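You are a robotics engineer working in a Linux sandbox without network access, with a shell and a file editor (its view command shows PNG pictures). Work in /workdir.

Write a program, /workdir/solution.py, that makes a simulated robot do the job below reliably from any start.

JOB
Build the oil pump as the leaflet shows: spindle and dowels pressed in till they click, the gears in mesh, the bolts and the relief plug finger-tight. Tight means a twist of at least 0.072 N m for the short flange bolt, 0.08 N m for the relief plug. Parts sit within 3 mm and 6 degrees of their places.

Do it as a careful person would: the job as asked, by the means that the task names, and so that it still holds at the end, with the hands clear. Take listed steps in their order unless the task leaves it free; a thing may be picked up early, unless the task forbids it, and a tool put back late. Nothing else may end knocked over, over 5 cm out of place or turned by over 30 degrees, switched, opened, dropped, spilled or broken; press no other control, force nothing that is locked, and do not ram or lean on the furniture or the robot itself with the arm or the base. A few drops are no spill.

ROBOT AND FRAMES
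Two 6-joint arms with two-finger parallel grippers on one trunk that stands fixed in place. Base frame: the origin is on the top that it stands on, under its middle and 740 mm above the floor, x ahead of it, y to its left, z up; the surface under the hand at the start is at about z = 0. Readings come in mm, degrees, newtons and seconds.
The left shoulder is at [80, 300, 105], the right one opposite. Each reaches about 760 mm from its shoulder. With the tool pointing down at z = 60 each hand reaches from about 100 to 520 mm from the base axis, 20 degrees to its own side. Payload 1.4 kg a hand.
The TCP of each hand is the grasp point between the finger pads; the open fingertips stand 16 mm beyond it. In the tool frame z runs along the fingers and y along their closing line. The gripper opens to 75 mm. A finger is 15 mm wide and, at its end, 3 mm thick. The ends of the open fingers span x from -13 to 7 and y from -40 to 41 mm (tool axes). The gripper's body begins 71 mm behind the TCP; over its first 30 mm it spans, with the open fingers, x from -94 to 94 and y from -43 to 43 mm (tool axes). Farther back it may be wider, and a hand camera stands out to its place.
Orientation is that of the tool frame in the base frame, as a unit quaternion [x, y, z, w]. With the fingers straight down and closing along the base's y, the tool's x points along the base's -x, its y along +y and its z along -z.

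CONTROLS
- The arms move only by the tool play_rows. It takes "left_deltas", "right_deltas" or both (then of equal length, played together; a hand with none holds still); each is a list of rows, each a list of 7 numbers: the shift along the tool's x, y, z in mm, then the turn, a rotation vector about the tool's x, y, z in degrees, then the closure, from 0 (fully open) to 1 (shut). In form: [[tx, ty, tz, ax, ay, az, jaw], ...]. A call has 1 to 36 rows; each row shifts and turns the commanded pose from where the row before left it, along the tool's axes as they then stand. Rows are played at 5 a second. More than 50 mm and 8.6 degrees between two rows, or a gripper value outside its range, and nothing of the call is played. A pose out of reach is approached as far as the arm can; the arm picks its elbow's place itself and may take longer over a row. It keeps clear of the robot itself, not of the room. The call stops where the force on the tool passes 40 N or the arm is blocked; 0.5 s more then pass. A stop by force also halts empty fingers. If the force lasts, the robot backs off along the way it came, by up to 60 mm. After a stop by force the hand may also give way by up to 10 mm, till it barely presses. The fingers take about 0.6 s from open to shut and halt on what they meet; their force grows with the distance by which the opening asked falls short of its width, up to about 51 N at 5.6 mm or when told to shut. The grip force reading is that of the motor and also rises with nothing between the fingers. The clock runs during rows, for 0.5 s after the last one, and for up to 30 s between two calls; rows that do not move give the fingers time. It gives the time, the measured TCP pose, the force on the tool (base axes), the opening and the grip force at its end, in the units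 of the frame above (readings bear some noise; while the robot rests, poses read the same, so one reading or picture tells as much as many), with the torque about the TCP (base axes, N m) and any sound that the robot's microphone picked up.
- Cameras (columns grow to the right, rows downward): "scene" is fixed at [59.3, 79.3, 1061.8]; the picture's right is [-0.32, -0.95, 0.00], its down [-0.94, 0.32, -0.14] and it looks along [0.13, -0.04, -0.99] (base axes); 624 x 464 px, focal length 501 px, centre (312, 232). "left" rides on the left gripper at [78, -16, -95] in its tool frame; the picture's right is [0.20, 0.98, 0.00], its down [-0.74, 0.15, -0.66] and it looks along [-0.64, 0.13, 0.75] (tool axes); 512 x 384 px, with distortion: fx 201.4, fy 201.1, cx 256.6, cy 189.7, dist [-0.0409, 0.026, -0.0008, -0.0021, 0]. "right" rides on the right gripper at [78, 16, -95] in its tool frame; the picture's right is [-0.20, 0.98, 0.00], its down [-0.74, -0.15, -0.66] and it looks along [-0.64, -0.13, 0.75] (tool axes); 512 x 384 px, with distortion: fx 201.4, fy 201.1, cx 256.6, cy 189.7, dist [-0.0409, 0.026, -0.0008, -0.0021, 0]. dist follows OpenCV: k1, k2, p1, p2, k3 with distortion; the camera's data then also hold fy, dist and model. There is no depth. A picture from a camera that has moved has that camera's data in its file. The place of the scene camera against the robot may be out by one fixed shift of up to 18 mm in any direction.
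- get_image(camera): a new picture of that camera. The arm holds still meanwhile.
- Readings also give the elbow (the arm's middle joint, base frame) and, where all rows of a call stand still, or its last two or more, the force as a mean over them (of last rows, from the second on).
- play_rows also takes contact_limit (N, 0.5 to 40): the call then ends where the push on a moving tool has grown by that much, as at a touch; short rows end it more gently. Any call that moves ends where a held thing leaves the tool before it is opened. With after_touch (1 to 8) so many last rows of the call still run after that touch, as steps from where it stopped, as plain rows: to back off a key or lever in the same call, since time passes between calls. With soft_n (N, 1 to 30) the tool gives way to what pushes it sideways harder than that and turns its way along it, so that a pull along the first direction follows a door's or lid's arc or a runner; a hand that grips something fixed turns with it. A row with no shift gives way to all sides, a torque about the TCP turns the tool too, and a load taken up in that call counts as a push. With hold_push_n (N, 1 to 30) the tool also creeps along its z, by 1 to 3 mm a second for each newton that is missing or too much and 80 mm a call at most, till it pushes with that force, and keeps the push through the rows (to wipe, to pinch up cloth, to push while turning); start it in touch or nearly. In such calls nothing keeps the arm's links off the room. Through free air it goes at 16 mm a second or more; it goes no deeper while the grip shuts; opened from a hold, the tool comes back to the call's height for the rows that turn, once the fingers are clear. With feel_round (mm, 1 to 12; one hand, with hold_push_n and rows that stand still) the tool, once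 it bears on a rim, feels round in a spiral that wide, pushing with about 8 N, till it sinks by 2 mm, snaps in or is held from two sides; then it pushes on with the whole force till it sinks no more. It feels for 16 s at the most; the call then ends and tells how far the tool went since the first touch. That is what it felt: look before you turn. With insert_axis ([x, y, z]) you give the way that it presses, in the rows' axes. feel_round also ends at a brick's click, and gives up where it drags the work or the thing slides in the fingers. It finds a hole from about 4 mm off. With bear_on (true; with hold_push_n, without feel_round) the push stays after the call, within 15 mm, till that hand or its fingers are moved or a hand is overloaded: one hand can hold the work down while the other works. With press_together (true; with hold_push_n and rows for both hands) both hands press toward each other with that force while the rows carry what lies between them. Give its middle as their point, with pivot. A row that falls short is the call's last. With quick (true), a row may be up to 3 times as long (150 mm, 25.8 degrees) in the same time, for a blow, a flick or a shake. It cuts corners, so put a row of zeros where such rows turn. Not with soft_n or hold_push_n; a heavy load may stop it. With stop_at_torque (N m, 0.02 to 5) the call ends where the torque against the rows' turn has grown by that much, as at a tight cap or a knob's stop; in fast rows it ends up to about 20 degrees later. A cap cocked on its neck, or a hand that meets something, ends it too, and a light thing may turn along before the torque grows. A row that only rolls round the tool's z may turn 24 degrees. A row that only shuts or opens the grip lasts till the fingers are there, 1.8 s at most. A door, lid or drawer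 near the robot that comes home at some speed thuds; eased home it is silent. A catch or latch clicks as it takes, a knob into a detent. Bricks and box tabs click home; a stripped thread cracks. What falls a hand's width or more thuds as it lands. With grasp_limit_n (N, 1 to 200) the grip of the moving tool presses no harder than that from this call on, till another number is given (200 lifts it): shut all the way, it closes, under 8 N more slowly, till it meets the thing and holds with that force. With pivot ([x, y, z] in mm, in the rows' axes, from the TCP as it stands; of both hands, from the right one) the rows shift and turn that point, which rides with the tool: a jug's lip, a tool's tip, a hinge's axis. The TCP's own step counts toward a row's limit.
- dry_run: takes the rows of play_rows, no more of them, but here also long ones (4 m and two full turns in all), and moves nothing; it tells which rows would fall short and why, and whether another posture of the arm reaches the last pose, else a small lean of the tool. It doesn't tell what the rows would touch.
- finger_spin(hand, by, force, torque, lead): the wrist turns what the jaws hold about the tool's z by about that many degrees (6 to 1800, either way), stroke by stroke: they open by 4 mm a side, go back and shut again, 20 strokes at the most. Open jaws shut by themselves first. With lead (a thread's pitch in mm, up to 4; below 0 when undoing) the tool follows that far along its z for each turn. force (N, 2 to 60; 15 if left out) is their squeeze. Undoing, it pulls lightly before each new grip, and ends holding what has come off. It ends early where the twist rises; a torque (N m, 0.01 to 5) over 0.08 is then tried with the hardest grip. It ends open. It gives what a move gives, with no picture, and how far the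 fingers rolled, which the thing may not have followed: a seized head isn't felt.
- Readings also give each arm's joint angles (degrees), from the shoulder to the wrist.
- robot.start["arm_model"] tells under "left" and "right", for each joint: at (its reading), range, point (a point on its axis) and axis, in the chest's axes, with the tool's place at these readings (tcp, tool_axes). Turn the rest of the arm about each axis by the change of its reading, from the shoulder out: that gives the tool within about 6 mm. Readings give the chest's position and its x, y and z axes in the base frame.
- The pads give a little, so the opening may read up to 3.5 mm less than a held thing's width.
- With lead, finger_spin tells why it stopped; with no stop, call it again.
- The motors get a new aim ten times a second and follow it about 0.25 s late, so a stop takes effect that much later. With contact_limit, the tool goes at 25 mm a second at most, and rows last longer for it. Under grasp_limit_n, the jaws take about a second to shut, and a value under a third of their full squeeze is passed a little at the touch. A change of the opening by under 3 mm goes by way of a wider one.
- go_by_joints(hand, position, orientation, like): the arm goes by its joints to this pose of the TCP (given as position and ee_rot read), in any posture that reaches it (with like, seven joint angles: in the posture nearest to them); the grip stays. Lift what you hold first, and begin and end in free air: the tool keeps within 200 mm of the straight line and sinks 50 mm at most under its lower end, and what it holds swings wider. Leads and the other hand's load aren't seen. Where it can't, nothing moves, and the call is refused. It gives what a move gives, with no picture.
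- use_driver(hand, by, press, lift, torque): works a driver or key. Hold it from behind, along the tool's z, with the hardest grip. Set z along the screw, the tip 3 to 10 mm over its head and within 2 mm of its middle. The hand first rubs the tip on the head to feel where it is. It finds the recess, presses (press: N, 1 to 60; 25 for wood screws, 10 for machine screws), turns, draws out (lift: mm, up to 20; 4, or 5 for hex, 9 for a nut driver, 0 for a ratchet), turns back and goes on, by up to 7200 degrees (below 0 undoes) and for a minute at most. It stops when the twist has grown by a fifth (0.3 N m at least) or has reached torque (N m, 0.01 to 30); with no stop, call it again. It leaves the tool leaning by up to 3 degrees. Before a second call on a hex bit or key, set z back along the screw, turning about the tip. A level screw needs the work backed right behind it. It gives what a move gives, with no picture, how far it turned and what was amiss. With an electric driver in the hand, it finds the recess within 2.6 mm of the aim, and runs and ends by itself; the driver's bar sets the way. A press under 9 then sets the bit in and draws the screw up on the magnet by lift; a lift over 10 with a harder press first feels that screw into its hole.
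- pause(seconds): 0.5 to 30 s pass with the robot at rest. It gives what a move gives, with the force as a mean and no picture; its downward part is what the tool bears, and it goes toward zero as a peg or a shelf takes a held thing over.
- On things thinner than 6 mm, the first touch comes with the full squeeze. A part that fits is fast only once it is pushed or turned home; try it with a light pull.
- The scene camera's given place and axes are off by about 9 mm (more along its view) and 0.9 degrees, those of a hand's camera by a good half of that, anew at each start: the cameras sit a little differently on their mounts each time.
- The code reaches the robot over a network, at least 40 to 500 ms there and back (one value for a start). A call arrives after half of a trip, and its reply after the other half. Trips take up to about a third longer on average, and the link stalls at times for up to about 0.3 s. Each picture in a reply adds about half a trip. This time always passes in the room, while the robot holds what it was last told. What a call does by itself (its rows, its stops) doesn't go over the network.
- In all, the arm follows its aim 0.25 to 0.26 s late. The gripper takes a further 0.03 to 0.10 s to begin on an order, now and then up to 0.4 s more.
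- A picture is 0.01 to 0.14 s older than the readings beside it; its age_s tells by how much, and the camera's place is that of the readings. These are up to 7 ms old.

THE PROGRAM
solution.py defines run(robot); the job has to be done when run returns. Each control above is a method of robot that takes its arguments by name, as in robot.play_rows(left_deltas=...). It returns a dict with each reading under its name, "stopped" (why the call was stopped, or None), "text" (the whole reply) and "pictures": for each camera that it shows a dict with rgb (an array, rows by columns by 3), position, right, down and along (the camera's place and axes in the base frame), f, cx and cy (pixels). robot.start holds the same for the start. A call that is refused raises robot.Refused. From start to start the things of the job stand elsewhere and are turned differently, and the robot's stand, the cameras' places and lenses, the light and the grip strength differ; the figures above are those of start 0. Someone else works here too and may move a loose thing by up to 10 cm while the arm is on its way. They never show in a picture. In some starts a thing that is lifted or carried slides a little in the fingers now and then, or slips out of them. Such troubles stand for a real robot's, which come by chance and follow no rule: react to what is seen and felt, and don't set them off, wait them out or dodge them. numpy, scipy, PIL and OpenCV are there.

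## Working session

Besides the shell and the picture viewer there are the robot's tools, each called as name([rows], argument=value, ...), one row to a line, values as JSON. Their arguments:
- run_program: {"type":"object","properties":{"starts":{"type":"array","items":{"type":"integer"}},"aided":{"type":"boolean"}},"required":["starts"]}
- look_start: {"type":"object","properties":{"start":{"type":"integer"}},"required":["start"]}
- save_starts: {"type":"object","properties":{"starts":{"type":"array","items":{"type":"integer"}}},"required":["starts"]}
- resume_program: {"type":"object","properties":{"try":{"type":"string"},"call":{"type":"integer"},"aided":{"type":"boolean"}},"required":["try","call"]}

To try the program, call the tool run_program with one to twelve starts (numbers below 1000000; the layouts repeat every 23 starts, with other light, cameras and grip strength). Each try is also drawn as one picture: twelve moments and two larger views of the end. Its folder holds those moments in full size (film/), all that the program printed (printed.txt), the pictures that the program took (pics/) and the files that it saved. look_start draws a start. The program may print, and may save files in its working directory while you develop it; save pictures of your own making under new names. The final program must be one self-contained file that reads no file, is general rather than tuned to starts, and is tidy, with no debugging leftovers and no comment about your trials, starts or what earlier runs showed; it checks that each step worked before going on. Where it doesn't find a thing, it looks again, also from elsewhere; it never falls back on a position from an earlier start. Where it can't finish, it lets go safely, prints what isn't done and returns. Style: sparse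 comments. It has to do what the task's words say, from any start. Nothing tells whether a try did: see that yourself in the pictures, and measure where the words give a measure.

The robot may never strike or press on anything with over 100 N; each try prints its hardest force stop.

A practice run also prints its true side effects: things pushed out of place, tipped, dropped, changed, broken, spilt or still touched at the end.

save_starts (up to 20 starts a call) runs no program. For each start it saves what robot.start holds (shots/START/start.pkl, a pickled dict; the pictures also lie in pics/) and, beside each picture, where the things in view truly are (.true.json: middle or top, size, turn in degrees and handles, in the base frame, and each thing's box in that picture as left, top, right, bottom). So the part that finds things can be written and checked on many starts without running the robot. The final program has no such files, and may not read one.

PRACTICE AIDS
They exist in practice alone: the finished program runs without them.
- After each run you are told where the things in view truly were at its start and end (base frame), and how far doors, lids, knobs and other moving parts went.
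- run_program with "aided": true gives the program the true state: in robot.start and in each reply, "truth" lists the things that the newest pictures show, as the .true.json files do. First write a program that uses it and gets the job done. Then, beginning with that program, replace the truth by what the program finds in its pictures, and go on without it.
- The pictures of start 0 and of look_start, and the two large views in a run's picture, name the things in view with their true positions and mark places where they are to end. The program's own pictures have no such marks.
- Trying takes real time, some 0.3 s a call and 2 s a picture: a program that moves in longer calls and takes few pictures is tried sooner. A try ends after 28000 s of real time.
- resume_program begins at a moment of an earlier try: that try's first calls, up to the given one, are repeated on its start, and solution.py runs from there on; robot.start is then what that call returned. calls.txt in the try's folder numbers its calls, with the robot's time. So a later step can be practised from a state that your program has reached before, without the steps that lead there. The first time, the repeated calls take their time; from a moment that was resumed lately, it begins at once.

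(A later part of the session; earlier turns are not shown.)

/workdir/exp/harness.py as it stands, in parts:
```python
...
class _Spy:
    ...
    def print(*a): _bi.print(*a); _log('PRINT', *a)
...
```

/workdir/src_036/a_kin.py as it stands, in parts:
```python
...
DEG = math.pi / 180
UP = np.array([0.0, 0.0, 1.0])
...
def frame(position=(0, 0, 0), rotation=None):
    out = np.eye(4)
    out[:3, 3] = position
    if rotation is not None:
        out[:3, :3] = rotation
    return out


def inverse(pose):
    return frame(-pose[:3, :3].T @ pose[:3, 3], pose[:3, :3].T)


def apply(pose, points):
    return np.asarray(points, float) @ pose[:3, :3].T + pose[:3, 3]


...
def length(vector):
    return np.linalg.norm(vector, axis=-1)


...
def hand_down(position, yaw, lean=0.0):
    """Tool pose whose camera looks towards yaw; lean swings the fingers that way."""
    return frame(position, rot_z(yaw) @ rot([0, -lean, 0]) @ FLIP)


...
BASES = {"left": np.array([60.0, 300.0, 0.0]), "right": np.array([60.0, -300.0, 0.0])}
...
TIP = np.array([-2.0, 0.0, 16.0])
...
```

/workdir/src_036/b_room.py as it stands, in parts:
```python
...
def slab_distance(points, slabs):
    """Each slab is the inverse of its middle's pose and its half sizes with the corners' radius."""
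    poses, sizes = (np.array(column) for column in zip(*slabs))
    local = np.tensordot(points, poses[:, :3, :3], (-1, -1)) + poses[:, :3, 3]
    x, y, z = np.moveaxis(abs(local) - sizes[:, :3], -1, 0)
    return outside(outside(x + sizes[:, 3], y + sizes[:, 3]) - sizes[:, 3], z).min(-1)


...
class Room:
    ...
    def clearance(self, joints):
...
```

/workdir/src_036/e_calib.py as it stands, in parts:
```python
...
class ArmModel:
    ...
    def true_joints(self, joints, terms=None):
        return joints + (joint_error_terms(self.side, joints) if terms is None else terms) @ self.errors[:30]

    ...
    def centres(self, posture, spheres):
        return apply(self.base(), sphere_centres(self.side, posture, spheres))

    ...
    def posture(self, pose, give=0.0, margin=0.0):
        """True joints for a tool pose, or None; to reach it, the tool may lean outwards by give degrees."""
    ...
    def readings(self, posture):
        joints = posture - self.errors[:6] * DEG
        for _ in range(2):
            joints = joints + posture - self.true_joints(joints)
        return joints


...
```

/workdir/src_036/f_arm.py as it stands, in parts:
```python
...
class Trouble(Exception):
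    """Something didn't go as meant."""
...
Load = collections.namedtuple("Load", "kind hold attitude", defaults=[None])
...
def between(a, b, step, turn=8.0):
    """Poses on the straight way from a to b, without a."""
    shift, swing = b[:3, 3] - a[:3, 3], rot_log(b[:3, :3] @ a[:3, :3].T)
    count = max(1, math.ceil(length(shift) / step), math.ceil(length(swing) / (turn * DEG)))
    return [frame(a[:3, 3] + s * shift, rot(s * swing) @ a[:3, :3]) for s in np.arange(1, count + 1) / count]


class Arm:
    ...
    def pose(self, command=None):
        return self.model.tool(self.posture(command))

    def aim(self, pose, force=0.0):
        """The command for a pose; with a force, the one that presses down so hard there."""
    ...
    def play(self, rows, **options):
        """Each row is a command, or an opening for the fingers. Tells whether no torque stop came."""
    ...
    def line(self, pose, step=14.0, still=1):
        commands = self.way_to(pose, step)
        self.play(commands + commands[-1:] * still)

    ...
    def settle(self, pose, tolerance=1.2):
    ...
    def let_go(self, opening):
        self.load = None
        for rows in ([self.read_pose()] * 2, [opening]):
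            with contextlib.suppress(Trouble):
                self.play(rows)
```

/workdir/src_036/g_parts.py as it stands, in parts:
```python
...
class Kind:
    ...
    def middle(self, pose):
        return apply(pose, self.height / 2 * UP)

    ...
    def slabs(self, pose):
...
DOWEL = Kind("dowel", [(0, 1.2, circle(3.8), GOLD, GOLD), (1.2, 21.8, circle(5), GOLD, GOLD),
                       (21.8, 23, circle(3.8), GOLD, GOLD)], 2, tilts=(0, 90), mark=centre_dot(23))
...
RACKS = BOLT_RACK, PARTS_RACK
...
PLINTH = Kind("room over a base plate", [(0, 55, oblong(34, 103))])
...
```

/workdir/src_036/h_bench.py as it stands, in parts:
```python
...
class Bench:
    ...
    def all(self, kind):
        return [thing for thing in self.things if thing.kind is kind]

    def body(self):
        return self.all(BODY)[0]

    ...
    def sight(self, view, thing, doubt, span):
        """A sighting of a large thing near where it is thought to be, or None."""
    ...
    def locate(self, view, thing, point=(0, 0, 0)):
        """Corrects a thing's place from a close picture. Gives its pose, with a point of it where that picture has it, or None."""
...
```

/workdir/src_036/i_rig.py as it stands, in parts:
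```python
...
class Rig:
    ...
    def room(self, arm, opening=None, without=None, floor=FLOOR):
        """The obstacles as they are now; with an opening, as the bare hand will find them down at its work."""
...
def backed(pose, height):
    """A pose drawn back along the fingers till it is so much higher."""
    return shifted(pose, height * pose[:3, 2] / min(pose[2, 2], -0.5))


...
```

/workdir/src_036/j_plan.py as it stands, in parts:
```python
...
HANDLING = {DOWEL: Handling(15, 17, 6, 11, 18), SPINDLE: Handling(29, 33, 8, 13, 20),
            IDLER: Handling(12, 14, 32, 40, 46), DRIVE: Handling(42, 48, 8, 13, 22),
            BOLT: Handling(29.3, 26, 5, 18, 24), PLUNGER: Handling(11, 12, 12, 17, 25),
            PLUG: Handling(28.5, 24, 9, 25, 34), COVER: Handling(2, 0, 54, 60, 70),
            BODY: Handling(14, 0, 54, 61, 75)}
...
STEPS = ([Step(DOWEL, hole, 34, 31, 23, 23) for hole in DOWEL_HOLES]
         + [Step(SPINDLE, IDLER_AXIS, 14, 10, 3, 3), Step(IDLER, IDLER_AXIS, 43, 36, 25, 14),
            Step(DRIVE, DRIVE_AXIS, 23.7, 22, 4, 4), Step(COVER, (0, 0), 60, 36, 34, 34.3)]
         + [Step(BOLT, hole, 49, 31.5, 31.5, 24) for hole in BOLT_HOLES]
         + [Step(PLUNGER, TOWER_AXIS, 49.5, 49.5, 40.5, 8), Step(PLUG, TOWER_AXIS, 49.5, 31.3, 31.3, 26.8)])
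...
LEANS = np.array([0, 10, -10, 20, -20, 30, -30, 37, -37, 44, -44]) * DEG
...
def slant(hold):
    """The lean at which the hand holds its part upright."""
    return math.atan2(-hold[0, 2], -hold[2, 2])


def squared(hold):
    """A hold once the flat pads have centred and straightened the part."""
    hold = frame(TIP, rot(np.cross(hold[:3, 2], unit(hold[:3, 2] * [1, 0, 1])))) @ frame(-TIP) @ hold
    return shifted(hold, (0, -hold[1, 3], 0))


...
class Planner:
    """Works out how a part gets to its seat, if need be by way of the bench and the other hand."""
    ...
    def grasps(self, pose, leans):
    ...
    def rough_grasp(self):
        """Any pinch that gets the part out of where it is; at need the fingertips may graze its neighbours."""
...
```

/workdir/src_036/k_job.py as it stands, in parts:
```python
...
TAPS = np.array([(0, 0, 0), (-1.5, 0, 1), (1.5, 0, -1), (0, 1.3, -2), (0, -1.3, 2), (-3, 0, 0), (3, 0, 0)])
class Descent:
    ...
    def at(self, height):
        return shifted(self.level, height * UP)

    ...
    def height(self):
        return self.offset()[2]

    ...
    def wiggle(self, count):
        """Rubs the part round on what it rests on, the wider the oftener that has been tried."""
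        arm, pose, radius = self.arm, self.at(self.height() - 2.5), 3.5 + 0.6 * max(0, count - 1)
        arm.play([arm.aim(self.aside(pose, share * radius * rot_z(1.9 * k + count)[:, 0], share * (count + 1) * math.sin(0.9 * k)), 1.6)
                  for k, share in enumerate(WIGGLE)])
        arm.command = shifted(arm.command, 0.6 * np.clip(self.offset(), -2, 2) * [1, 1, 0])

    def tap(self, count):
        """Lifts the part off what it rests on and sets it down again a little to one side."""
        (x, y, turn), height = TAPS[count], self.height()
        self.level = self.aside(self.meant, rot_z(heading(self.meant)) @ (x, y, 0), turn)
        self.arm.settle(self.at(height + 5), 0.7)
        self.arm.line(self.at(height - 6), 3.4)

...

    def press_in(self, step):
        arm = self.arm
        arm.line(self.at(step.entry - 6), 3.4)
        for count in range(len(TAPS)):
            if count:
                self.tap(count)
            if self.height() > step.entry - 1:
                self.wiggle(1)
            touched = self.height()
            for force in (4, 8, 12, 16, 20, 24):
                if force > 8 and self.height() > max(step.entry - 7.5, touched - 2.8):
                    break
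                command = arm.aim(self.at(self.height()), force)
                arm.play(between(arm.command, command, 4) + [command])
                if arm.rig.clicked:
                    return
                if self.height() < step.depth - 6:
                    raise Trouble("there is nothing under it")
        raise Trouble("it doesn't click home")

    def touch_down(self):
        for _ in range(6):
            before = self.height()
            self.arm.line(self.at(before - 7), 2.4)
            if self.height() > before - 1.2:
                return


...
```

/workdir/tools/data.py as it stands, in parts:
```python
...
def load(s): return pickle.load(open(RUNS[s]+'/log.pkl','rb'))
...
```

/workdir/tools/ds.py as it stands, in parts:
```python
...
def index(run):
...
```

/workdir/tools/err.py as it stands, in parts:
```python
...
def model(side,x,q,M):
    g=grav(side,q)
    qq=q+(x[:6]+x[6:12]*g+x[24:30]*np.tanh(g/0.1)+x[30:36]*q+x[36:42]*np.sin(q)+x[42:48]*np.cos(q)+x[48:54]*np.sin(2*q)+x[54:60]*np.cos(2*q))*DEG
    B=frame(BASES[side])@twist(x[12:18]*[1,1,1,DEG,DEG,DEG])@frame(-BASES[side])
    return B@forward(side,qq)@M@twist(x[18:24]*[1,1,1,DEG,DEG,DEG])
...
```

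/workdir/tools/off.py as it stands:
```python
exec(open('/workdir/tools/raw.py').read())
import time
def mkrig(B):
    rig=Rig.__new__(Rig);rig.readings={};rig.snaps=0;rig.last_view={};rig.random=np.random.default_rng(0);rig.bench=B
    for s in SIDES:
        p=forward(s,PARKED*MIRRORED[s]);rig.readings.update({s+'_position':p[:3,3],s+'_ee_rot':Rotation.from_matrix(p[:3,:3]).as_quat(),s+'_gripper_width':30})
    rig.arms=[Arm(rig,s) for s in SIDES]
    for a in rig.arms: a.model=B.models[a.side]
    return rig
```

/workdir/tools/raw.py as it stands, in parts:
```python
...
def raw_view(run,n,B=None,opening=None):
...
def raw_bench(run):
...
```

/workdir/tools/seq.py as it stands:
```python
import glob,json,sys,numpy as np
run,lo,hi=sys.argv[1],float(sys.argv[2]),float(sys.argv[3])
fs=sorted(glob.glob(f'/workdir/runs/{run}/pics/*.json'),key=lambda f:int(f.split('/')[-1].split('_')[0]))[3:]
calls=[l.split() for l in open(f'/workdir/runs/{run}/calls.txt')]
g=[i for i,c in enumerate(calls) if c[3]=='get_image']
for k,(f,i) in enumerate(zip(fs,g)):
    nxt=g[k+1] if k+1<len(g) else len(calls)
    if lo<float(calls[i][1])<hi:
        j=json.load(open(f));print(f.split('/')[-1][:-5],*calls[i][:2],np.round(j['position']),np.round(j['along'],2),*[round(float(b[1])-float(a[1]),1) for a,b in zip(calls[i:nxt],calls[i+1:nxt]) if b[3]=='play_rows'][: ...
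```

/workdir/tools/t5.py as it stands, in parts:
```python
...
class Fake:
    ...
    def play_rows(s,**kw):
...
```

```bash
cd /workdir
cat tools/o124b.py; cat > tools/o153.py <<'E'
exec(open('/workdir/tools/off.py').read())
import sys
run=sys.argv[1]
B=raw_bench(run);rig=mkrig(B)
for t in B.things: print(t.kind.name,np.round(t.middle()),t.vague)
print('offsets',[np.round((m.true_joints(np.zeros(6)))/DEG,1) for m in B.models.values()])
E
cd tools; (OMP_NUM_THREADS=1 python o153.py 036_start153 > /tmp/o153.txt 2>&1 &) ; (OMP_NUM_THREADS=1 python o153.py 036_start150 > /tmp/o150.txt 2>&1 &); cd ..
cat > solution.py <<'E'
import numpy as np
def run(robot):
    def say(tag, r):
        print(tag, r["right_position"], r["right_ee_rot"], r["right_wrist_force"], r["right_wrist_torque"], r["right_gripper_width"], [l for l in r["text"].splitlines() if l.startswith("heard")], r["stopped"])
    def go(tag, rows):
        r = robot.play_rows(right_deltas=rows); say(tag, r); return r
    say("start", robot.start)
    print(robot.start["right_joint angles"])
    robot.get_image(camera="right")
    go("hold", [[0,0,0,0,0,0,1]]*2)
    go("more", [[0,0,3,0,0,0,1]]*3+[[0,0,0,0,0,0,1]])
    go("more", [[0,0,3,0,0,0,1]]*3+[[0,0,0,0,0,0,1]])
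    robot.get_image(camera="right")
    go("twist", [[0,0,0,0,0,5,1]]*3+[[0,0,0,0,0,0,1]])
    go("twist", [[0,0,0,0,0,-5,1]]*6+[[0,0,0,0,0,0,1]])
    robot.get_image(camera="right")
E
nproc
```

```text
exec(open('off.py').read())
B=raw_bench('033_start124');rig=mkrig(B);arm=rig.arms[0]
th=B.all(SPINDLE)[0];room=rig.room(arm,24,th)
for yaw,lean,along,h in [(0,-44,3,20),(3,-44,0,29),(15,-44,3,20),(0,-30,0,35),(0,-37,0,29),(0,-50,0,29)]:
    tool=hand_down(th.pose[:3,3]+rot_z(yaw*DEG)@(along,0,h),yaw*DEG,lean*DEG)@frame(-TIP)
    qs=[arm.model.posture(backed(tool,z),12,1) for z in (0,8,18,30,45,76)]
    print(yaw,lean,[q is not None and round(float(room.clearance(q)),1) for q in qs],qs[0]/DEG)
    P=arm.model.centres(qs[0],room.spheres);r=room.spheres[:,4];m=room.spheres[:,0]>=1
    d=slab_distance(P[m],room.slabs)-r[m];print('   slab',d.min().round(1),room.spheres[m][d.argmin()],'floor',(P[m][:,2]-r[m])[r[m]>=4].min().round(1))
    t,hd=room.spheres[:,0]<=1,room.spheres[:,0]==6;g=length(P[hd][:,None]-P[t][None])-r[hd][:,None]-r[t];i,j=np.unravel_index(g.argmin(),g.shape);print('   own',g.min().round(1),room.spheres[hd][i],room.spheres[t][j])
2
```

resume_program(try="036_start150", call=114, aided=true)

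```text
start 150: the program ran to its end; ended at 205 s after 8 calls; force stops 0; side effects: op body is still touched; op dowel1 is still touched; picture: runs/037_start150/film.png
truly, at the start (base frame, mm): oil pump body middle [347.0, -142.0, 25.0], turned 23.0 degrees; idler gear middle [296.0, -15.0, 10.0], turned -119.0 degrees; drive gear middle [314.0, 345.0, 28.0], turned 137.0 degrees; pump cover middle [211.0, 12.0, 8.0], turned 102.0 degrees; relief plunger middle [404.0, 110.0, 9.0], turned 38.0 degrees; idler spindle middle [343.0, 9.0, 20.0], turned -6.0 degrees; dowel middle [365.0, 115.0, 12.0], turned -178.0 degrees; short flange bolt middle [335.0, 42.0, 18.0], turned 177.0 degrees; short flange bolt middle [354.0, -57.0, 18.0], turned -141.0 degrees; short flange bolt middle [437.0, -19.0, 18.0], turned -127.0 degrees; short flange bolt middle [465.0, 39.0, 18.0], turned 57.0 degrees; relief plug middle [386.0, -258.0, 18.0], turned -59.0 degrees; short bolt holder middle [265.0, -290.0, 11.0], turned -90.0 degrees; pump parts holder middle [270.0, 180.0, 7.0], turned -90.0 degrees; leaflet middle [627.0, -72.0, 133.0], turned -79.0 degrees; red bench bin middle [690.0, 430.0, 38.0], turned -88.0 degrees
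truly, at the end (base frame, mm): oil pump body middle [348.0, -142.0, 25.0], turned 24.0 degrees; idler gear middle [296.0, -15.0, 10.0], turned -119.0 degrees; drive gear middle [314.0, 345.0, 28.0], turned 137.0 degrees; pump cover middle [211.0, 12.0, 8.0], turned 102.0 degrees; relief plunger middle [404.0, 110.0, 9.0], turned 38.0 degrees; idler spindle middle [343.0, 9.0, 20.0], turned -6.0 degrees; dowel middle [289.0, -168.0, 35.0], turned -134.0 degrees; dowel middle [370.0, -132.0, 37.0], turned 43.0 degrees; short flange bolt middle [335.0, 42.0, 18.0], turned 177.0 degrees; short flange bolt middle [354.0, -57.0, 18.0], turned -141.0 degrees; short flange bolt middle [437.0, -19.0, 18.0], turned -127.0 degrees; short flange bolt middle [465.0, 39.0, 18.0], turned 57.0 degrees; relief plug middle [386.0, -258.0, 18.0], turned -59.0 degrees; short bolt holder middle [265.0, -290.0, 11.0], turned -90.0 degrees; leaflet middle [627.0, -72.0, 133.0], turned -79.0 degrees; pump parts holder middle [270.0, 180.0, 7.0], turned -90.0 degrees
start [368.4, -126.5, 47.9] [-0.16, 0.986, 0.015, 0.035] [0.3, -0.2, 25.2] [-0.17, 0.21, 0.02] 8.5 [] None
[28.1, 25.3, 0.0, 90.7, 59.8, 89.8, 9.7]
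hold [368.4, -126.5, 47.9] [-0.16, 0.986, 0.015, 0.035] [1.8, -0.7, 24.4] [-0.13, 0.24, 0.03] 8.5 [] None
more [367.4, -127.2, 45.9] [-0.159, 0.987, 0.013, 0.032] [0.7, 0.6, 27.8] [-0.2, 0.28, -0.01] 8.5 [] None
more [367.1, -128.2, 42.4] [-0.159, 0.987, 0.013, 0.031] [-0.4, -1.1, 30.2] [-0.22, 0.3, 0.02] 8.5 [] None
twist [367.9, -127.9, 43.4] [-0.042, 0.998, 0.021, 0.031] [2.0, -1.0, 31.6] [-0.34, 0.37, 0.23] 8.5 [] None
twist [366.7, -126.9, 42.5] [-0.279, 0.96, 0.011, 0.034] [-2.0, 0.1, 29.6] [-0.1, 0.17, -0.09] 8.5 [] None
```

```bash
cd /workdir; cat /tmp/o153.txt /tmp/o150.txt; ls -d runs/037*; ls runs/037*/pics; cat runs/037*/printed.txt
```

```text
pump body [333. 202.  25.] False
cover [149. 102.   8.] False
bolt holder [251. -88.  11.] False
parts holder [254. 382.   7.] False
idler gear [200. 210.  10.] False
drive gear [393. 294.  28.] False
bolt [252. 131.  18.] False
relief plug [ 244. -203.   18.] False
bolt [305.  82.  18.] False
bolt [426.  71.  18.] False
bolt [ 396. -171.   18.] False
plunger [205. 518.   9.] False
spindle [374. 383.  20.] False
dowel [121. 298.  12.] False
dowel [127. 241.  12.] False
offsets [array([ 0.7,  0.3,  0.2,  4.4, -0.4,  0.5]), array([-0.1, -0.1,  0. , -0.2,  1.5, -2.1])]
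pump body [ 317. -152.   25.] False
cover [198.  10.   8.] False
bolt holder [ 253. -292.   11.] False
parts holder [257. 179.   7.] False
idler gear [284. -16.  10.] False
drive gear [302. 344.  28.] False
spindle [330.   8.  20.] False
plunger [392. 108.   9.] False
relief plug [ 373. -260.   18.] False
bolt [425. -22.  18.] False
bolt [322.  40.  18.] False
bolt [342. -60.  18.] False
dowel [352. 113.  12.] False
bolt [452.  38.  18.] False
dowel [175. -80.  12.] False
offsets [array([ 0.3,  0.6, -0. ,  1.9, -2.5, -4.8]), array([-0.1,  0.2, -0.7,  2.3,  0.1,  1.1])]
runs/037_start150
139_right.json
139_right.png
143_right.json
143_right.png
146_right.json
146_right.png
start [368.4, -126.5, 47.9] [-0.16, 0.986, 0.015, 0.035] [0.3, -0.2, 25.2] [-0.17, 0.21, 0.02] 8.5 [] None
[28.1, 25.3, 0.0, 90.7, 59.8, 89.8, 9.7]
hold [368.4, -126.5, 47.9] [-0.16, 0.986, 0.015, 0.035] [1.8, -0.7, 24.4] [-0.13, 0.24, 0.03] 8.5 [] None
more [367.4, -127.2, 45.9] [-0.159, 0.987, 0.013, 0.032] [0.7, 0.6, 27.8] [-0.2, 0.28, -0.01] 8.5 [] None
more [367.1, -128.2, 42.4] [-0.159, 0.987, 0.013, 0.031] [-0.4, -1.1, 30.2] [-0.22, 0.3, 0.02] 8.5 [] None
twist [367.9, -127.9, 43.4] [-0.042, 0.998, 0.021, 0.031] [2.0, -1.0, 31.6] [-0.34, 0.37, 0.23] 8.5 [] None
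twist [366.7, -126.9, 42.5] [-0.279, 0.96, 0.011, 0.034] [-2.0, 0.1, 29.6] [-0.1, 0.17, -0.09] 8.5 [] None
```

```bash
cd /workdir; python - <<'E'
import cv2,numpy as np,json
fs=['036_start150/pics/125','037_start150/pics/139','037_start150/pics/143','037_start150/pics/146','036_start150/pics/210']
ims=[cv2.resize(cv2.imread(f'runs/{f}_right.png')[110:260,190:320],None,fx=3,fy=3,interpolation=cv2.INTER_CUBIC) for f in fs]
cv2.imwrite('v/a.png',np.hstack(ims))
E
cd tools; cat > o150.py <<'E'
exec(open('/workdir/tools/off.py').read())
B=raw_bench('036_start150');rig=mkrig(B);arm=rig.arms[1]
for run,n in [('036_start150',89),('036_start150',94),('036_start150',120),('036_start150',125),('037_start150',139),('037_start150',143),('037_start150',146)]:
    v=raw_view(run,n,B,8.5)
    if n<130: B.locate(v,B.body())
    s=B.sight(v,B.body(),3,8)
    tool=arm.model.tool(arm.model.true_joints(v.joints));a=inverse(B.body().pose)@tool
    print(n,'model tip',apply(a,TIP).round(1),'z',(a[:3,2]/DEG).round(1)[:2],'x',a[:3,0].round(2),end=' ')
    if s: a=inverse(s.pose)@inverse(arm.model.mount);print('seen tip',apply(a,TIP).round(1),(a[:3,2]/DEG).round(1)[:2])
    else: print()
E
timeout 100 python o150.py
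```

```text
89 model tip [-40.   25.1  86.9] z [ 0.  -0.4] x [ 0.51 -0.86  0.01] seen tip [-39.8  24.   86.4] [ 0.2 -0.9]
94 model tip [-44.1   0.8  55.9] z [ 0.1 -0.2] x [ 0.5  -0.87  0.  ] seen tip [-43.9  -0.4  55.3] [ 0.4 -0.8]
120 model tip [ 16.3 -40.5  84.2] z [-0.4  0. ] x [-1.    0.09  0.01] seen tip [ 15.  -39.9  84.1] [-0.8  0.1]
125 model tip [45.9 -1.2 54.1] z [0.2 0. ] x [-1.    0.09 -0.  ] seen tip [44.6 -0.6 54. ] [-0.1  0.1]
139 model tip [47.2  0.3 31.4] z [1.6 0.2] x [-1.    0.08 -0.03] seen tip [45.9  0.2 34.9] [1.6 0.2]
143 model tip [45.  -0.2 26.5] z [1.3 0.2] x [-1.    0.08 -0.02] seen tip [45.9  0.1 34.8] [2. 0.]
146 model tip [45.4  1.2 26.4] z [1.4 0.3] x [-0.99 -0.16 -0.02] seen tip [46.3  0.6 34.9] [2.  0.2]
```

View /workdir/v/a.png

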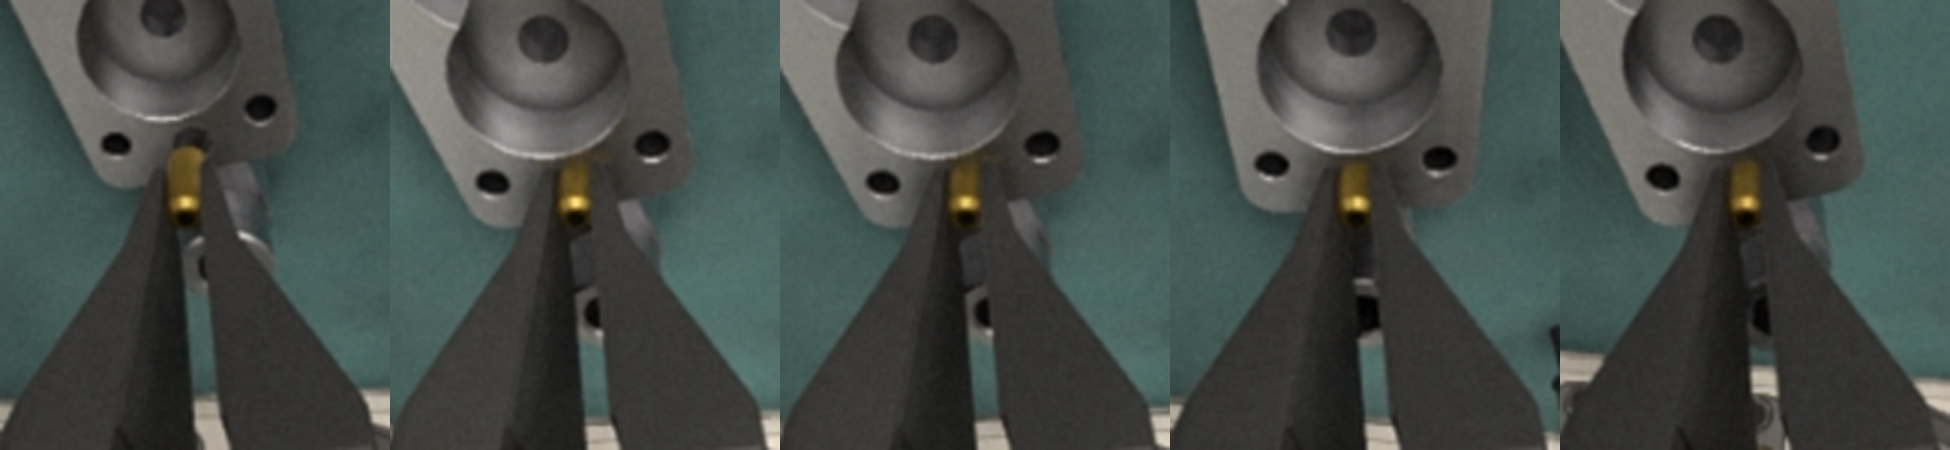

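```bash
cd /workdir/tools; cat > o153b.py <<'E'
exec(open('/workdir/tools/off.py').read())
B=raw_bench('036_start153');rig=mkrig(B);arm=rig.arms[0]
print(BASES,[(f.kind.name,f.pose[:3,3].round(1)) for f in B.fixtures],PLINTH.corners.min(0),PLINTH.corners.max(0))
d=sorted(B.all(DOWEL),key=lambda t:t.pose[1,3]);B.things.remove(d[0]);th=d[1];B.fitted.append((DOWEL,frame((*STEPS[0].place,23))))
P=Planner(rig,STEPS[1],th)
def desc(g):
    z=g.pose[:3,2];q=g.arm.model.posture(g.pose,9,3);room=P.wide[g.arm]
    pts=g.arm.model.centres(q,room.spheres);r=room.spheres[:,4];m=room.spheres[:,0]>=1
    hs=[s for t in B.all(RACKS[0])+B.all(RACKS[1]) for s in t.kind.slabs(t.pose)];dd=slab_distance(pts[m],hs)-r[m]
    return f"cost {g.cost:.0f} {g.arm.side} slant {slant(g.load.hold)/DEG:.0f} z {z.round(2)} x {g.pose[:3,0].round(2)} tip {apply(g.pose,TIP).round(0)} q {(q/DEG).round(0)} rack gap {dd.min():.1f} {room.spheres[m][dd.argmin()]} at {pts[m][dd.argmin()].round(0)}"
for g in P.grasps(th.pose,LEANS): print(desc(g))
t=time.time()
for k in range(3):
    g=P.rough_grasp()
    if g is None: break
    print('rough',desc(g),round(time.time()-t));arm.barred.append(g.pose)
for n in (117,126,201):
    v=raw_view('036_start153',n,B,22);tool=arm.model.tool(arm.model.true_joints(v.joints));print(n,tool[:3,2].round(2),tool[:3,0].round(2),apply(tool,TIP).round(0))
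E
timeout 100 python o153b.py; cd ..; for r in 030_start107 033_start130 027_start61; do echo $r; cat runs/$r/printed.txt | head -5; python tools/seq.py $r 100 260 | cut -c1-120; done
```

```text
{'left': array([ 60., 300.,   0.]), 'right': array([  60., -300.,    0.])} [('pole', array([-15.,   0.,   0.])), ('base plate', array([ 45. , 302.5,   0. ])), ('base plate', array([  47.5, -300. ,    0. ]))] [ -34. -103.    0.] [ 34. 103.  55.]
rough cost 47 left slant -30 z [-0.38 -0.33 -0.87] x [-0.65 -0.57  0.5 ] tip [121. 298.   2.] q [ 28.  -1. 146.  65.  -6.  12.] rack gap 12.5 [  6. -55. -47. -66.  20.] at [218. 320.  47.] 4
rough cost 64 left slant -44 z [-0.39 -0.58 -0.72] x [-0.4  -0.6   0.69] tip [121. 298.  14.] q [ 41.  12. 141.  70.  -9.  11.] rack gap 2.2 [  6. -55. -47. -66.  20.] at [213. 351.  36.] 10
rough cost 64 left slant -44 z [-0.52 -0.46 -0.72] x [-0.54 -0.47  0.69] tip [121. 298.  14.] q [ 30.  14. 139.  71.  -7.   9.] rack gap 2.2 [  6. -55. -47. -66.  20.] at [224. 325.  36.] 19
117 [-0.41 -0.35 -0.84] [-0.72 -0.45  0.54] [170. 333.  76.]
126 [-0.4  -0.42 -0.81] [-0.64 -0.5   0.58] [165. 338.  76.]
201 [-0.29 -0.51 -0.81] [-0.51 -0.63  0.58] [156. 349.  75.]
030_start107
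The pump is built.
079_left 65 115.5 [ 81. 223. 192.] [ 0.59  0.02 -0.81] 1.3 3.7 1.1 2.3 5.0
089_left 73 133.0 [310. 254. 222.] [-0.26 -0.46 -0.85] 1.3 1.7
093_left 77 137.3 [329. 237. 189.] [-0.25 -0.46 -0.85] 2.9 1.5 1.3 1.5 1.7 1.1 1.1 1.9 5.7
107_left 88 159.2 [150. 302. 203.] [ 0.14  0.27 -0.95] 1.3 3.7 2.3 1.1 2.3 4.1 3.7 2.4 1.3 1.1 1.1 2.1 5.7 7.1
130_right 107 206.1 [  28. -210.  222.] [ 0.39  0.54 -0.74] 2.1
133_right 110 208.7 [ 134. -171.  223.] [ 0.02  0.66 -0.75] 2.7
136_right 113 212.0 [248. -85. 225.] [-0.58  0.29 -0.76] 7.9 2.3 7.9 0.9
145_left 120 240.3 [119.  23. 182.] [-0.14 -0.71 -0.69] 1.3 3.7 2.5 1.1 2.3 3.7
155_left 129 256.6 [288. 105. 196.] [ 0.71  0.07 -0.7 ] 1.5 1.7
033_start130
cover: it slipped from the fingers
cover: the fingers missed it
cover: the cover isn't to be seen
cover: the cover isn't to be seen
cover: the cover isn't to be seen
079_left 65 123.8 [115. 220. 200.] [ 0.43  0.07 -0.9 ] 1.7 3.8 2.6 2.7 1.2 2.4 4.4
092_left 75 146.4 [309. 259. 219.] [-0.22 -0.49 -0.84] 1.4 1.8
097_left 79 151.1 [325. 240. 191.] [-0.22 -0.49 -0.84] 3.1 2.6 1.7 1.4 1.7 1.6 1.2 1.2 2.1 5.9
111_left 91 180.4 [156. 310. 202.] [ 0.11  0.28 -0.95] 1.4 3.9 2.4 1.2 2.5 4.3 3.8 2.5 1.6 1.3 1.2 1.2 2.2 5.8 7.2
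135_right 111 229.6 [  27. -210.  222.] [ 0.39  0.54 -0.75] 2.2
138_right 114 232.7 [ 133. -173.  223.] [ 0.01  0.66 -0.75] 2.9
142_right 117 236.4 [248. -85. 224.] [-0.59  0.29 -0.76] 8.0 2.4 8.0 1.2
027_start61
spindle: it slipped from the fingers
The pump is built.
065_left 53 109.1 [ 83. 228. 192.] [ 0.58 -0.01 -0.82] 1.5
072_left 60 114.2 [ 83. 232. 192.] [ 0.57 -0.06 -0.82] 1.7 3.5 2.7 1.2 2.5 5.1
084_left 69 134.0 [302. 255. 218.] [-0.23 -0.49 -0.84] 1.5 1.9
088_left 73 138.8 [327. 239. 189.] [-0.22 -0.48 -0.85] 3.1 1.7 1.5 1.7 1.8 1.3 1.3 2.1 8.1 1.7 7.7
106_right 87 175.3 [  83. -515.  336.] [ 0.5   0.19 -0.84] 1.9 2.5
110_right 91 180.6 [ 349. -489.  308.] [-0.08 -0.   -1.  ] 5.6
114_right 94 187.8 [ 279. -250.  297.] [ 0.1  -0.27 -0.96] 2.3
117_right 97 191.5 [ 270. -130.  344.] [ 0.14  0.15 -0.98] 1.6
120_right 100 194.6 [220. -75. 353.] [ 0.1   0.03 -0.99] 1.9 2.1
125_right 104 199.5 [ 364. -137.  323.] [-0.1  -0.2  -0.97] 2.9
128_right 107 203.9 [ 365. -464.  334.] [-0.18  0.23 -0.96] 2.5 6.1
134_left 112 221.9 [-15.  64. 224.] [ 0.66 -0.12 -0.74] 5.7
138_left 115 228.7 [254. 493. 230.] [-0.65  0.15 -0.75] 5.1
141_left 118 234.7 [134.   4. 221.] [ 0.65  0.2  -0.74] 3.7
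144_left 121 239.4 [242. 330. 220.] [ 0.25 -0.65 -0.72] 4.2
148_left 124 244.7 [175. 261. 215.] [ 0.48  0.54 -0.69] 2.7
151_left 127 248.4 [130. 527. 224.] [ 0.69  0.07 -0.72] 4.3
154_left 130 253.7 [331. 155. 218.] [ 0.47 -0.55 -0.69] 3.3
158_left 133 257.9 [282. 152. 214.] [ 0.66  0.28 -0.7 ] 2.7
```

```bash
cd /workdir; python - <<'E'
p='src/k_job.py';s=open(p).read()
a=s.index("    def press_in(self, step):");b=s.index("    def touch_down(self):")
s=s[:a]+'''    def push(self, step):
        """Presses ever harder on a pin as long as it seems to be in its hole. Tells whether it clicked."""
        arm, touched = self.arm, self.height()
        for force in (4, 8, 12, 16, 20, 24):
            if arm.rig.clicked or force > 8 and self.height() > max(step.entry - 7.5, touched - 2.8):
                break
            command = arm.aim(self.at(self.height()), force)
            arm.play(between(arm.command, command, 4) + [command])
            if not arm.rig.clicked and self.height() < step.depth - 6 - force / 6:
                raise Trouble("there is nothing under it")
        return arm.rig.clicked

    def grip_higher(self, step):
        """Fingertips that hold a pin too low come down on the pump body before it is home."""
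        arm, hold = self.arm, self.arm.load.hold
        arm.let_go(HANDLING[step.kind].release)
        pin = arm.pose() @ hold
        arm.settle(self.at(self.height() + 4.5))
        arm.load = Load(step.kind, squared(inverse(arm.pose()) @ pin))
        arm.play([0])
        self.level = self.meant = self.at(self.height() - step.depth - 2.5)

    def press_in(self, step):
        self.arm.line(self.at(step.entry - 6), 3.4)
        first_grip = True
        for count in range(len(TAPS)):
            if count:
                self.tap(count)
            if self.height() > step.entry - 1:
                self.wiggle(1)
            if not self.push(step) and first_grip and self.height() < step.entry - 6:
                first_grip = False
                self.grip_higher(step)
                self.push(step)
            if self.arm.rig.clicked:
                return
        raise Trouble("it doesn't click home")

'''+s[b:]
open(p,'w').write(s)
E
grep -n "JOINT_HIGH\s*=\|JOINT_LOW" src/a_kin.py | head -3; sed -n '/def posture/,/def centres/p' src/e_calib.py | head -50
cd tools; cat > o153c.py <<'E'
exec(open('/workdir/tools/off.py').read())
def parts(arm,room,q):
    P=arm.model.centres(q,room.spheres);r=room.spheres[:,4];m=room.spheres[:,0]>=1
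    d=slab_distance(P[m],room.slabs)-r[m]
    t,hd=room.spheres[:,0]<=1,room.spheres[:,0]==6;g=length(P[hd][:,None]-P[t][None])-r[hd][:,None]-r[t];i,j=np.unravel_index(g.argmin(),g.shape)
    return f"slab {d.min():.1f} {room.spheres[m][d.argmin()].round()} own {g.min():.1f} {room.spheres[hd][i].round()} {room.spheres[t][j]}"
for run,ns in (('036_start153',(126,)),('033_start130',(111,))):
    B=raw_bench(run);rig=mkrig(B);arm=rig.arms[0]
    d=sorted(B.all(DOWEL),key=lambda t:t.pose[1,3]);B.things.remove(d[0]);th=d[1];room=rig.room(arm,22,th)
    print(run,th.middle().round(1),B.fixtures[1].pose[:3,3].round(1),arm.model.centres(np.zeros(6),room.spheres)[0].round(1))
    for n in ns:
        v=raw_view(run,n,B,22);tool=arm.model.tool(arm.model.true_joints(v.joints));print(n,tool[:3,2].round(2),tool[:3,0].round(2),apply(tool,TIP).round(0),(v.joints/DEG).round(1))
    res=[]
    for yaw,lean,h in itertools.product(range(0,360,15),(0,15,-15,22,-22,30,-30),(2,15)):
        pose=hand_down(th.pose[:3,3]+h*UP,yaw*DEG,lean*DEG)@frame(-TIP)
        q=arm.model.posture(pose,9,3)
        if q is None: continue
        reached=arm.model.tool(q);qs=[arm.model.posture(backed(reached,z),36,1) for z in (0,8,18,30,45,76)]
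        if any(x is None for x in qs): continue
        c=room.clearance(np.array(qs));res.append((c.min(),yaw,lean,h,c.round(1),(arm.model.readings(q)/DEG).round(0),reached[:3,2].round(2),parts(arm,room,qs[c.argmin()])))
    for r in sorted(res,key=lambda r:-r[0])[:9]: print(*r[1:])
E
timeout 100 python o153c.py
```

```text
87:JOINT_LOW = np.array([-148, -88, 27, -88, -88, -118]) * DEG
88:JOINT_HIGH = np.array([148, 118, 175, 88, 88, 118]) * DEG
140:    return float(min(((joints - JOINT_LOW) / [1, 1, 2, 1, 1, 1]).min(), (JOINT_HIGH - joints).min()))
    def posture(self, pose, give=0.0, margin=0.0):
        """True joints for a tool pose, or None; to reach it, the tool may lean outwards by give degrees."""
        pose = inverse(self.base()) @ pose
        tip = apply(pose, TIP)
        axis = unit(np.cross(tip - BASES[self.side], UP))
        for tilt in (0, 0.5, 1, 1.5, 2, 2.5, 3, 4, 6, 9, 12, 16, 20, 25, 30):
            if tilt <= give:
                posture = solve_joints(self.side, frame(tip, rot(tilt * DEG * axis)) @ frame(-tip) @ pose)
                if posture is not None and self.margin(posture) > margin:
                    return posture
        return None

    def readings(self, posture):
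        joints = posture - self.errors[:6] * DEG
        for _ in range(2):
            joints = joints + posture - self.true_joints(joints)
        return joints


class Sighting:
    """A thing's pose as a hand camera saw it; the spot is shared until the thing is moved."""

    def __init__(self, view, spot, pose, information):
        self.side, self.joints, self.spot, self.pose = view.camera, view.joints, spot, pose
        self.terms = joint_error_terms(view.camera, view.joints)
        wobble = camera_spread(inverse(pose), 0.3, 0.08 * DEG)
        self.information = np.linalg.solve(np.eye(6) + information @ wobble, information)


class Spot:
    def __init__(self, pose):
        self.pose = pose


def adjust(models, sightings, rounds):
    """Finds the arms' errors and the things' places on the bench that explain all sightings."""
    spots = list({id(s.spot): s.spot for s in sightings}.values())
    n, planar = len(ERROR_MEAN), [0, 1, 5]
    first = {id(spot): 2 * n + 3 * k for k, spot in enumerate(spots)}
    misfits = []
    for tolerance in rounds:
        matrix = np.diag(np.r_[np.ones(2 * n), np.tile([1e-4, 1e-4, 1.0], len(spots))])
        pull = np.zeros(len(matrix))
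        pull[:2 * n] = np.concatenate([(ERROR_MEAN - models[side].errors) / (ERROR_SPREAD + 1e-12) for side in SIDES])
        misfits = []
        for s in sightings:
            camera, gains = models[s.side].camera(s.joints, s.terms)
            off = inverse(camera @ s.pose) @ s.spot.pose
            miss = np.r_[off[:3, 3], rot_log(off[:3, :3])]
            slide = carried(frame(rotation=s.spot.pose[:3, :3].T))[:, planar]
036_start153 [121.2 297.9  11.5] [ 45.  302.5   0. ] [ 68.9 302.4  27.6]
126 [-0.4  -0.42 -0.81] [-0.64 -0.5   0.58] [165. 338.  76.] [ 32.7   6.7 120.7  82.4  -6.    4. ]
45 -30 2 [0.4 1.4 2.7 3.4 4.  7.6] [ 30.  -2. 145.  61.  -6.  13.] [-0.35 -0.35 -0.87] slab 12.5 [  6. -55. -43. -66.  20.] own -1.1 [  6.  -4.  24. -54.  14.] [  0.  18.   0. -20.  46.]
45 -30 15 [-1.2 -0.4  0.4  0.9  1.3  7.8] [ 30.  -4. 144.  65.  -6.  13.] [-0.35 -0.35 -0.87] slab 25.5 [  6. -55. -43. -66.  20.] own -4.4 [  6.  -4.  24. -54.  14.] [  0.  18.   0. -20.  46.]
30 -22 2 [-0.6 -1.5 -1.6 -0.1  1.9  3.8] [ 17. -11. 147.  60.  -3.  11.] [-0.32 -0.19 -0.93] slab 34.5 [ 1.  0.  0. 20. 33.] own -5.2 [   6.   86.  -16. -103.   19.] [ 1.  0.  0. 60. 33.]
30 -30 2 [-1.5 -1.7 -0.6  2.2  4.8 10.5] [ 19.  -0. 144.  61.  -4.   9.] [-0.43 -0.25 -0.87] slab 20.9 [  6. -55. -43. -66.  20.] own -5.3 [   6.   86.  -16. -103.   19.] [ 1.  0.  0. 60. 33.]
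30 -22 15 [-1.8 -1.5 -0.7 -0.5 -0.2  4.5] [ 17. -13. 145.  64.  -3.  11.] [-0.32 -0.19 -0.93] slab 29.4 [ 6.  4. 12. 14.  2.] own -5.7 [  6.  -4.  24. -54.  14.] [  0.  18.   0. -20.  46.]
30 -30 15 [-2.  -1.1  1.3  3.   3.4 10.8] [ 19.  -2. 142.  65.  -4.   9.] [-0.43 -0.25 -0.87] slab 26.2 [  6. -55. -43. -66.  20.] own -6.1 [   6.   86.  -16. -103.   19.] [ 1.  0.  0. 60. 33.]
60 -30 2 [-3.7 -3.  -1.1  0.2  1.1  4.1] [ 41.  -4. 147.  61.  -8.  16.] [-0.25 -0.43 -0.87] slab 13.1 [  6. -55. -43. -66.  20.] own -9.3 [  6.  -4.  24. -54.  14.] [  0.  18.   0. -20.  46.]
45 -22 2 [-4.3 -3.8 -2.2 -1.1 -0.5  1.3] [ 28. -13. 148.  60.  -5.  15.] [-0.26 -0.26 -0.93] slab 24.2 [  6. -55. -43. -66.  20.] own -10.6 [  6.  -4.  24. -54.  14.] [  0.  18.   0. -20.  46.]
30 -15 2 [-4.9 -4.6 -3.4 -2.6 -2.1 -1.4] [ 16. -20. 150.  60.  -2.  13.] [-0.22 -0.13 -0.97] slab 29.0 [ 6.  4. 12. 14.  2.] own -11.7 [  6.  -4.  24. -54.  14.] [  0.  18.   0. -20.  46.]
033_start130 [122.  297.3  11.5] [ 45.  302.5   0. ] [ 68.1 302.2  24.9]
111 [-0.35 -0.35 -0.87] [-0.61 -0.61  0.5 ] [157. 331.  76.] [ 32.3  -1.3 124.8  80.6  -4.8  10.2]
45 -30 2 [0.5 1.7 2.8 3.6 4.  8.2] [ 30.  -2. 145.  61.  -6.  13.] [-0.35 -0.35 -0.87] slab 12.5 [  6. -55. -43. -66.  20.] own -1.0 [  6.  -4.  24. -54.  14.] [  0.  18.   0. -20.  46.]
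45 -30 15 [-0.8 -0.2  0.5  1.   1.5  8.7] [ 30.  -5. 144.  65.  -6.  13.] [-0.35 -0.35 -0.87] slab 25.5 [  6. -55. -43. -66.  20.] own -3.7 [  6.  -4.  24. -54.  14.] [  0.  18.   0. -20.  46.]
30 -22 2 [-0.4 -1.1 -0.8  1.   2.2  4.5] [ 17. -11. 147.  60.  -4.  11.] [-0.32 -0.19 -0.93] slab 31.9 [ 1.  0.  0. 20. 33.] own -4.1 [   6.   86.  -16. -103.   19.] [ 1.  0.  0. 60. 33.]
30 -30 2 [-1.1 -1.1  0.3  3.3  5.3 11.2] [ 19.  -0. 144.  61.  -4.   9.] [-0.43 -0.25 -0.87] slab 13.5 [  6. -55. -43. -66.  20.] own -4.3 [   6.   86.  -16. -103.   19.] [ 1.  0.  0. 60. 33.]
30 -22 15 [-1.3 -0.9 -0.6 -0.3 -0.   5.4] [ 17. -13. 145.  64.  -4.  11.] [-0.32 -0.19 -0.93] slab 30.2 [ 6.  4. 12. 14.  2.] own -4.6 [  6.  -4.  24. -54.  14.] [  0.  18.   0. -20.  46.]
30 -30 15 [-1.3 -0.1  2.5  3.   3.7 10.5] [ 19.  -3. 142.  65.  -4.   9.] [-0.43 -0.25 -0.87] slab 26.2 [  6. -55. -43. -66.  20.] own -4.7 [   6.   86.  -16. -103.   19.] [ 1.  0.  0. 60. 33.]
60 -30 2 [-3.7 -2.8 -0.9  0.5  1.3  4.8] [ 41.  -5. 147.  61.  -8.  16.] [-0.25 -0.43 -0.87] slab 13.0 [  6. -55. -43. -66.  20.] own -9.4 [  6.  -4.  24. -54.  14.] [  0.  18.   0. -20.  46.]
45 -22 2 [-4.1 -3.4 -1.7 -0.7 -0.2  2. ] [ 28. -13. 148.  61.  -5.  15.] [-0.26 -0.26 -0.93] slab 24.2 [  6. -55. -43. -66.  20.] own -10.3 [  6.  -4.  24. -54.  14.] [  0.  18.   0. -20.  46.]
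30 -15 2 [-4.6 -4.1 -2.6 -2.  -1.8 -0.7] [ 16. -20. 149.  60.  -3.  13.] [-0.22 -0.13 -0.97] slab 29.8 [ 6.  4. 12. 14.  2.] own -11.2 [  6.  -4.  24. -54.  14.] [  0.  18.   0. -20.  46.]
```

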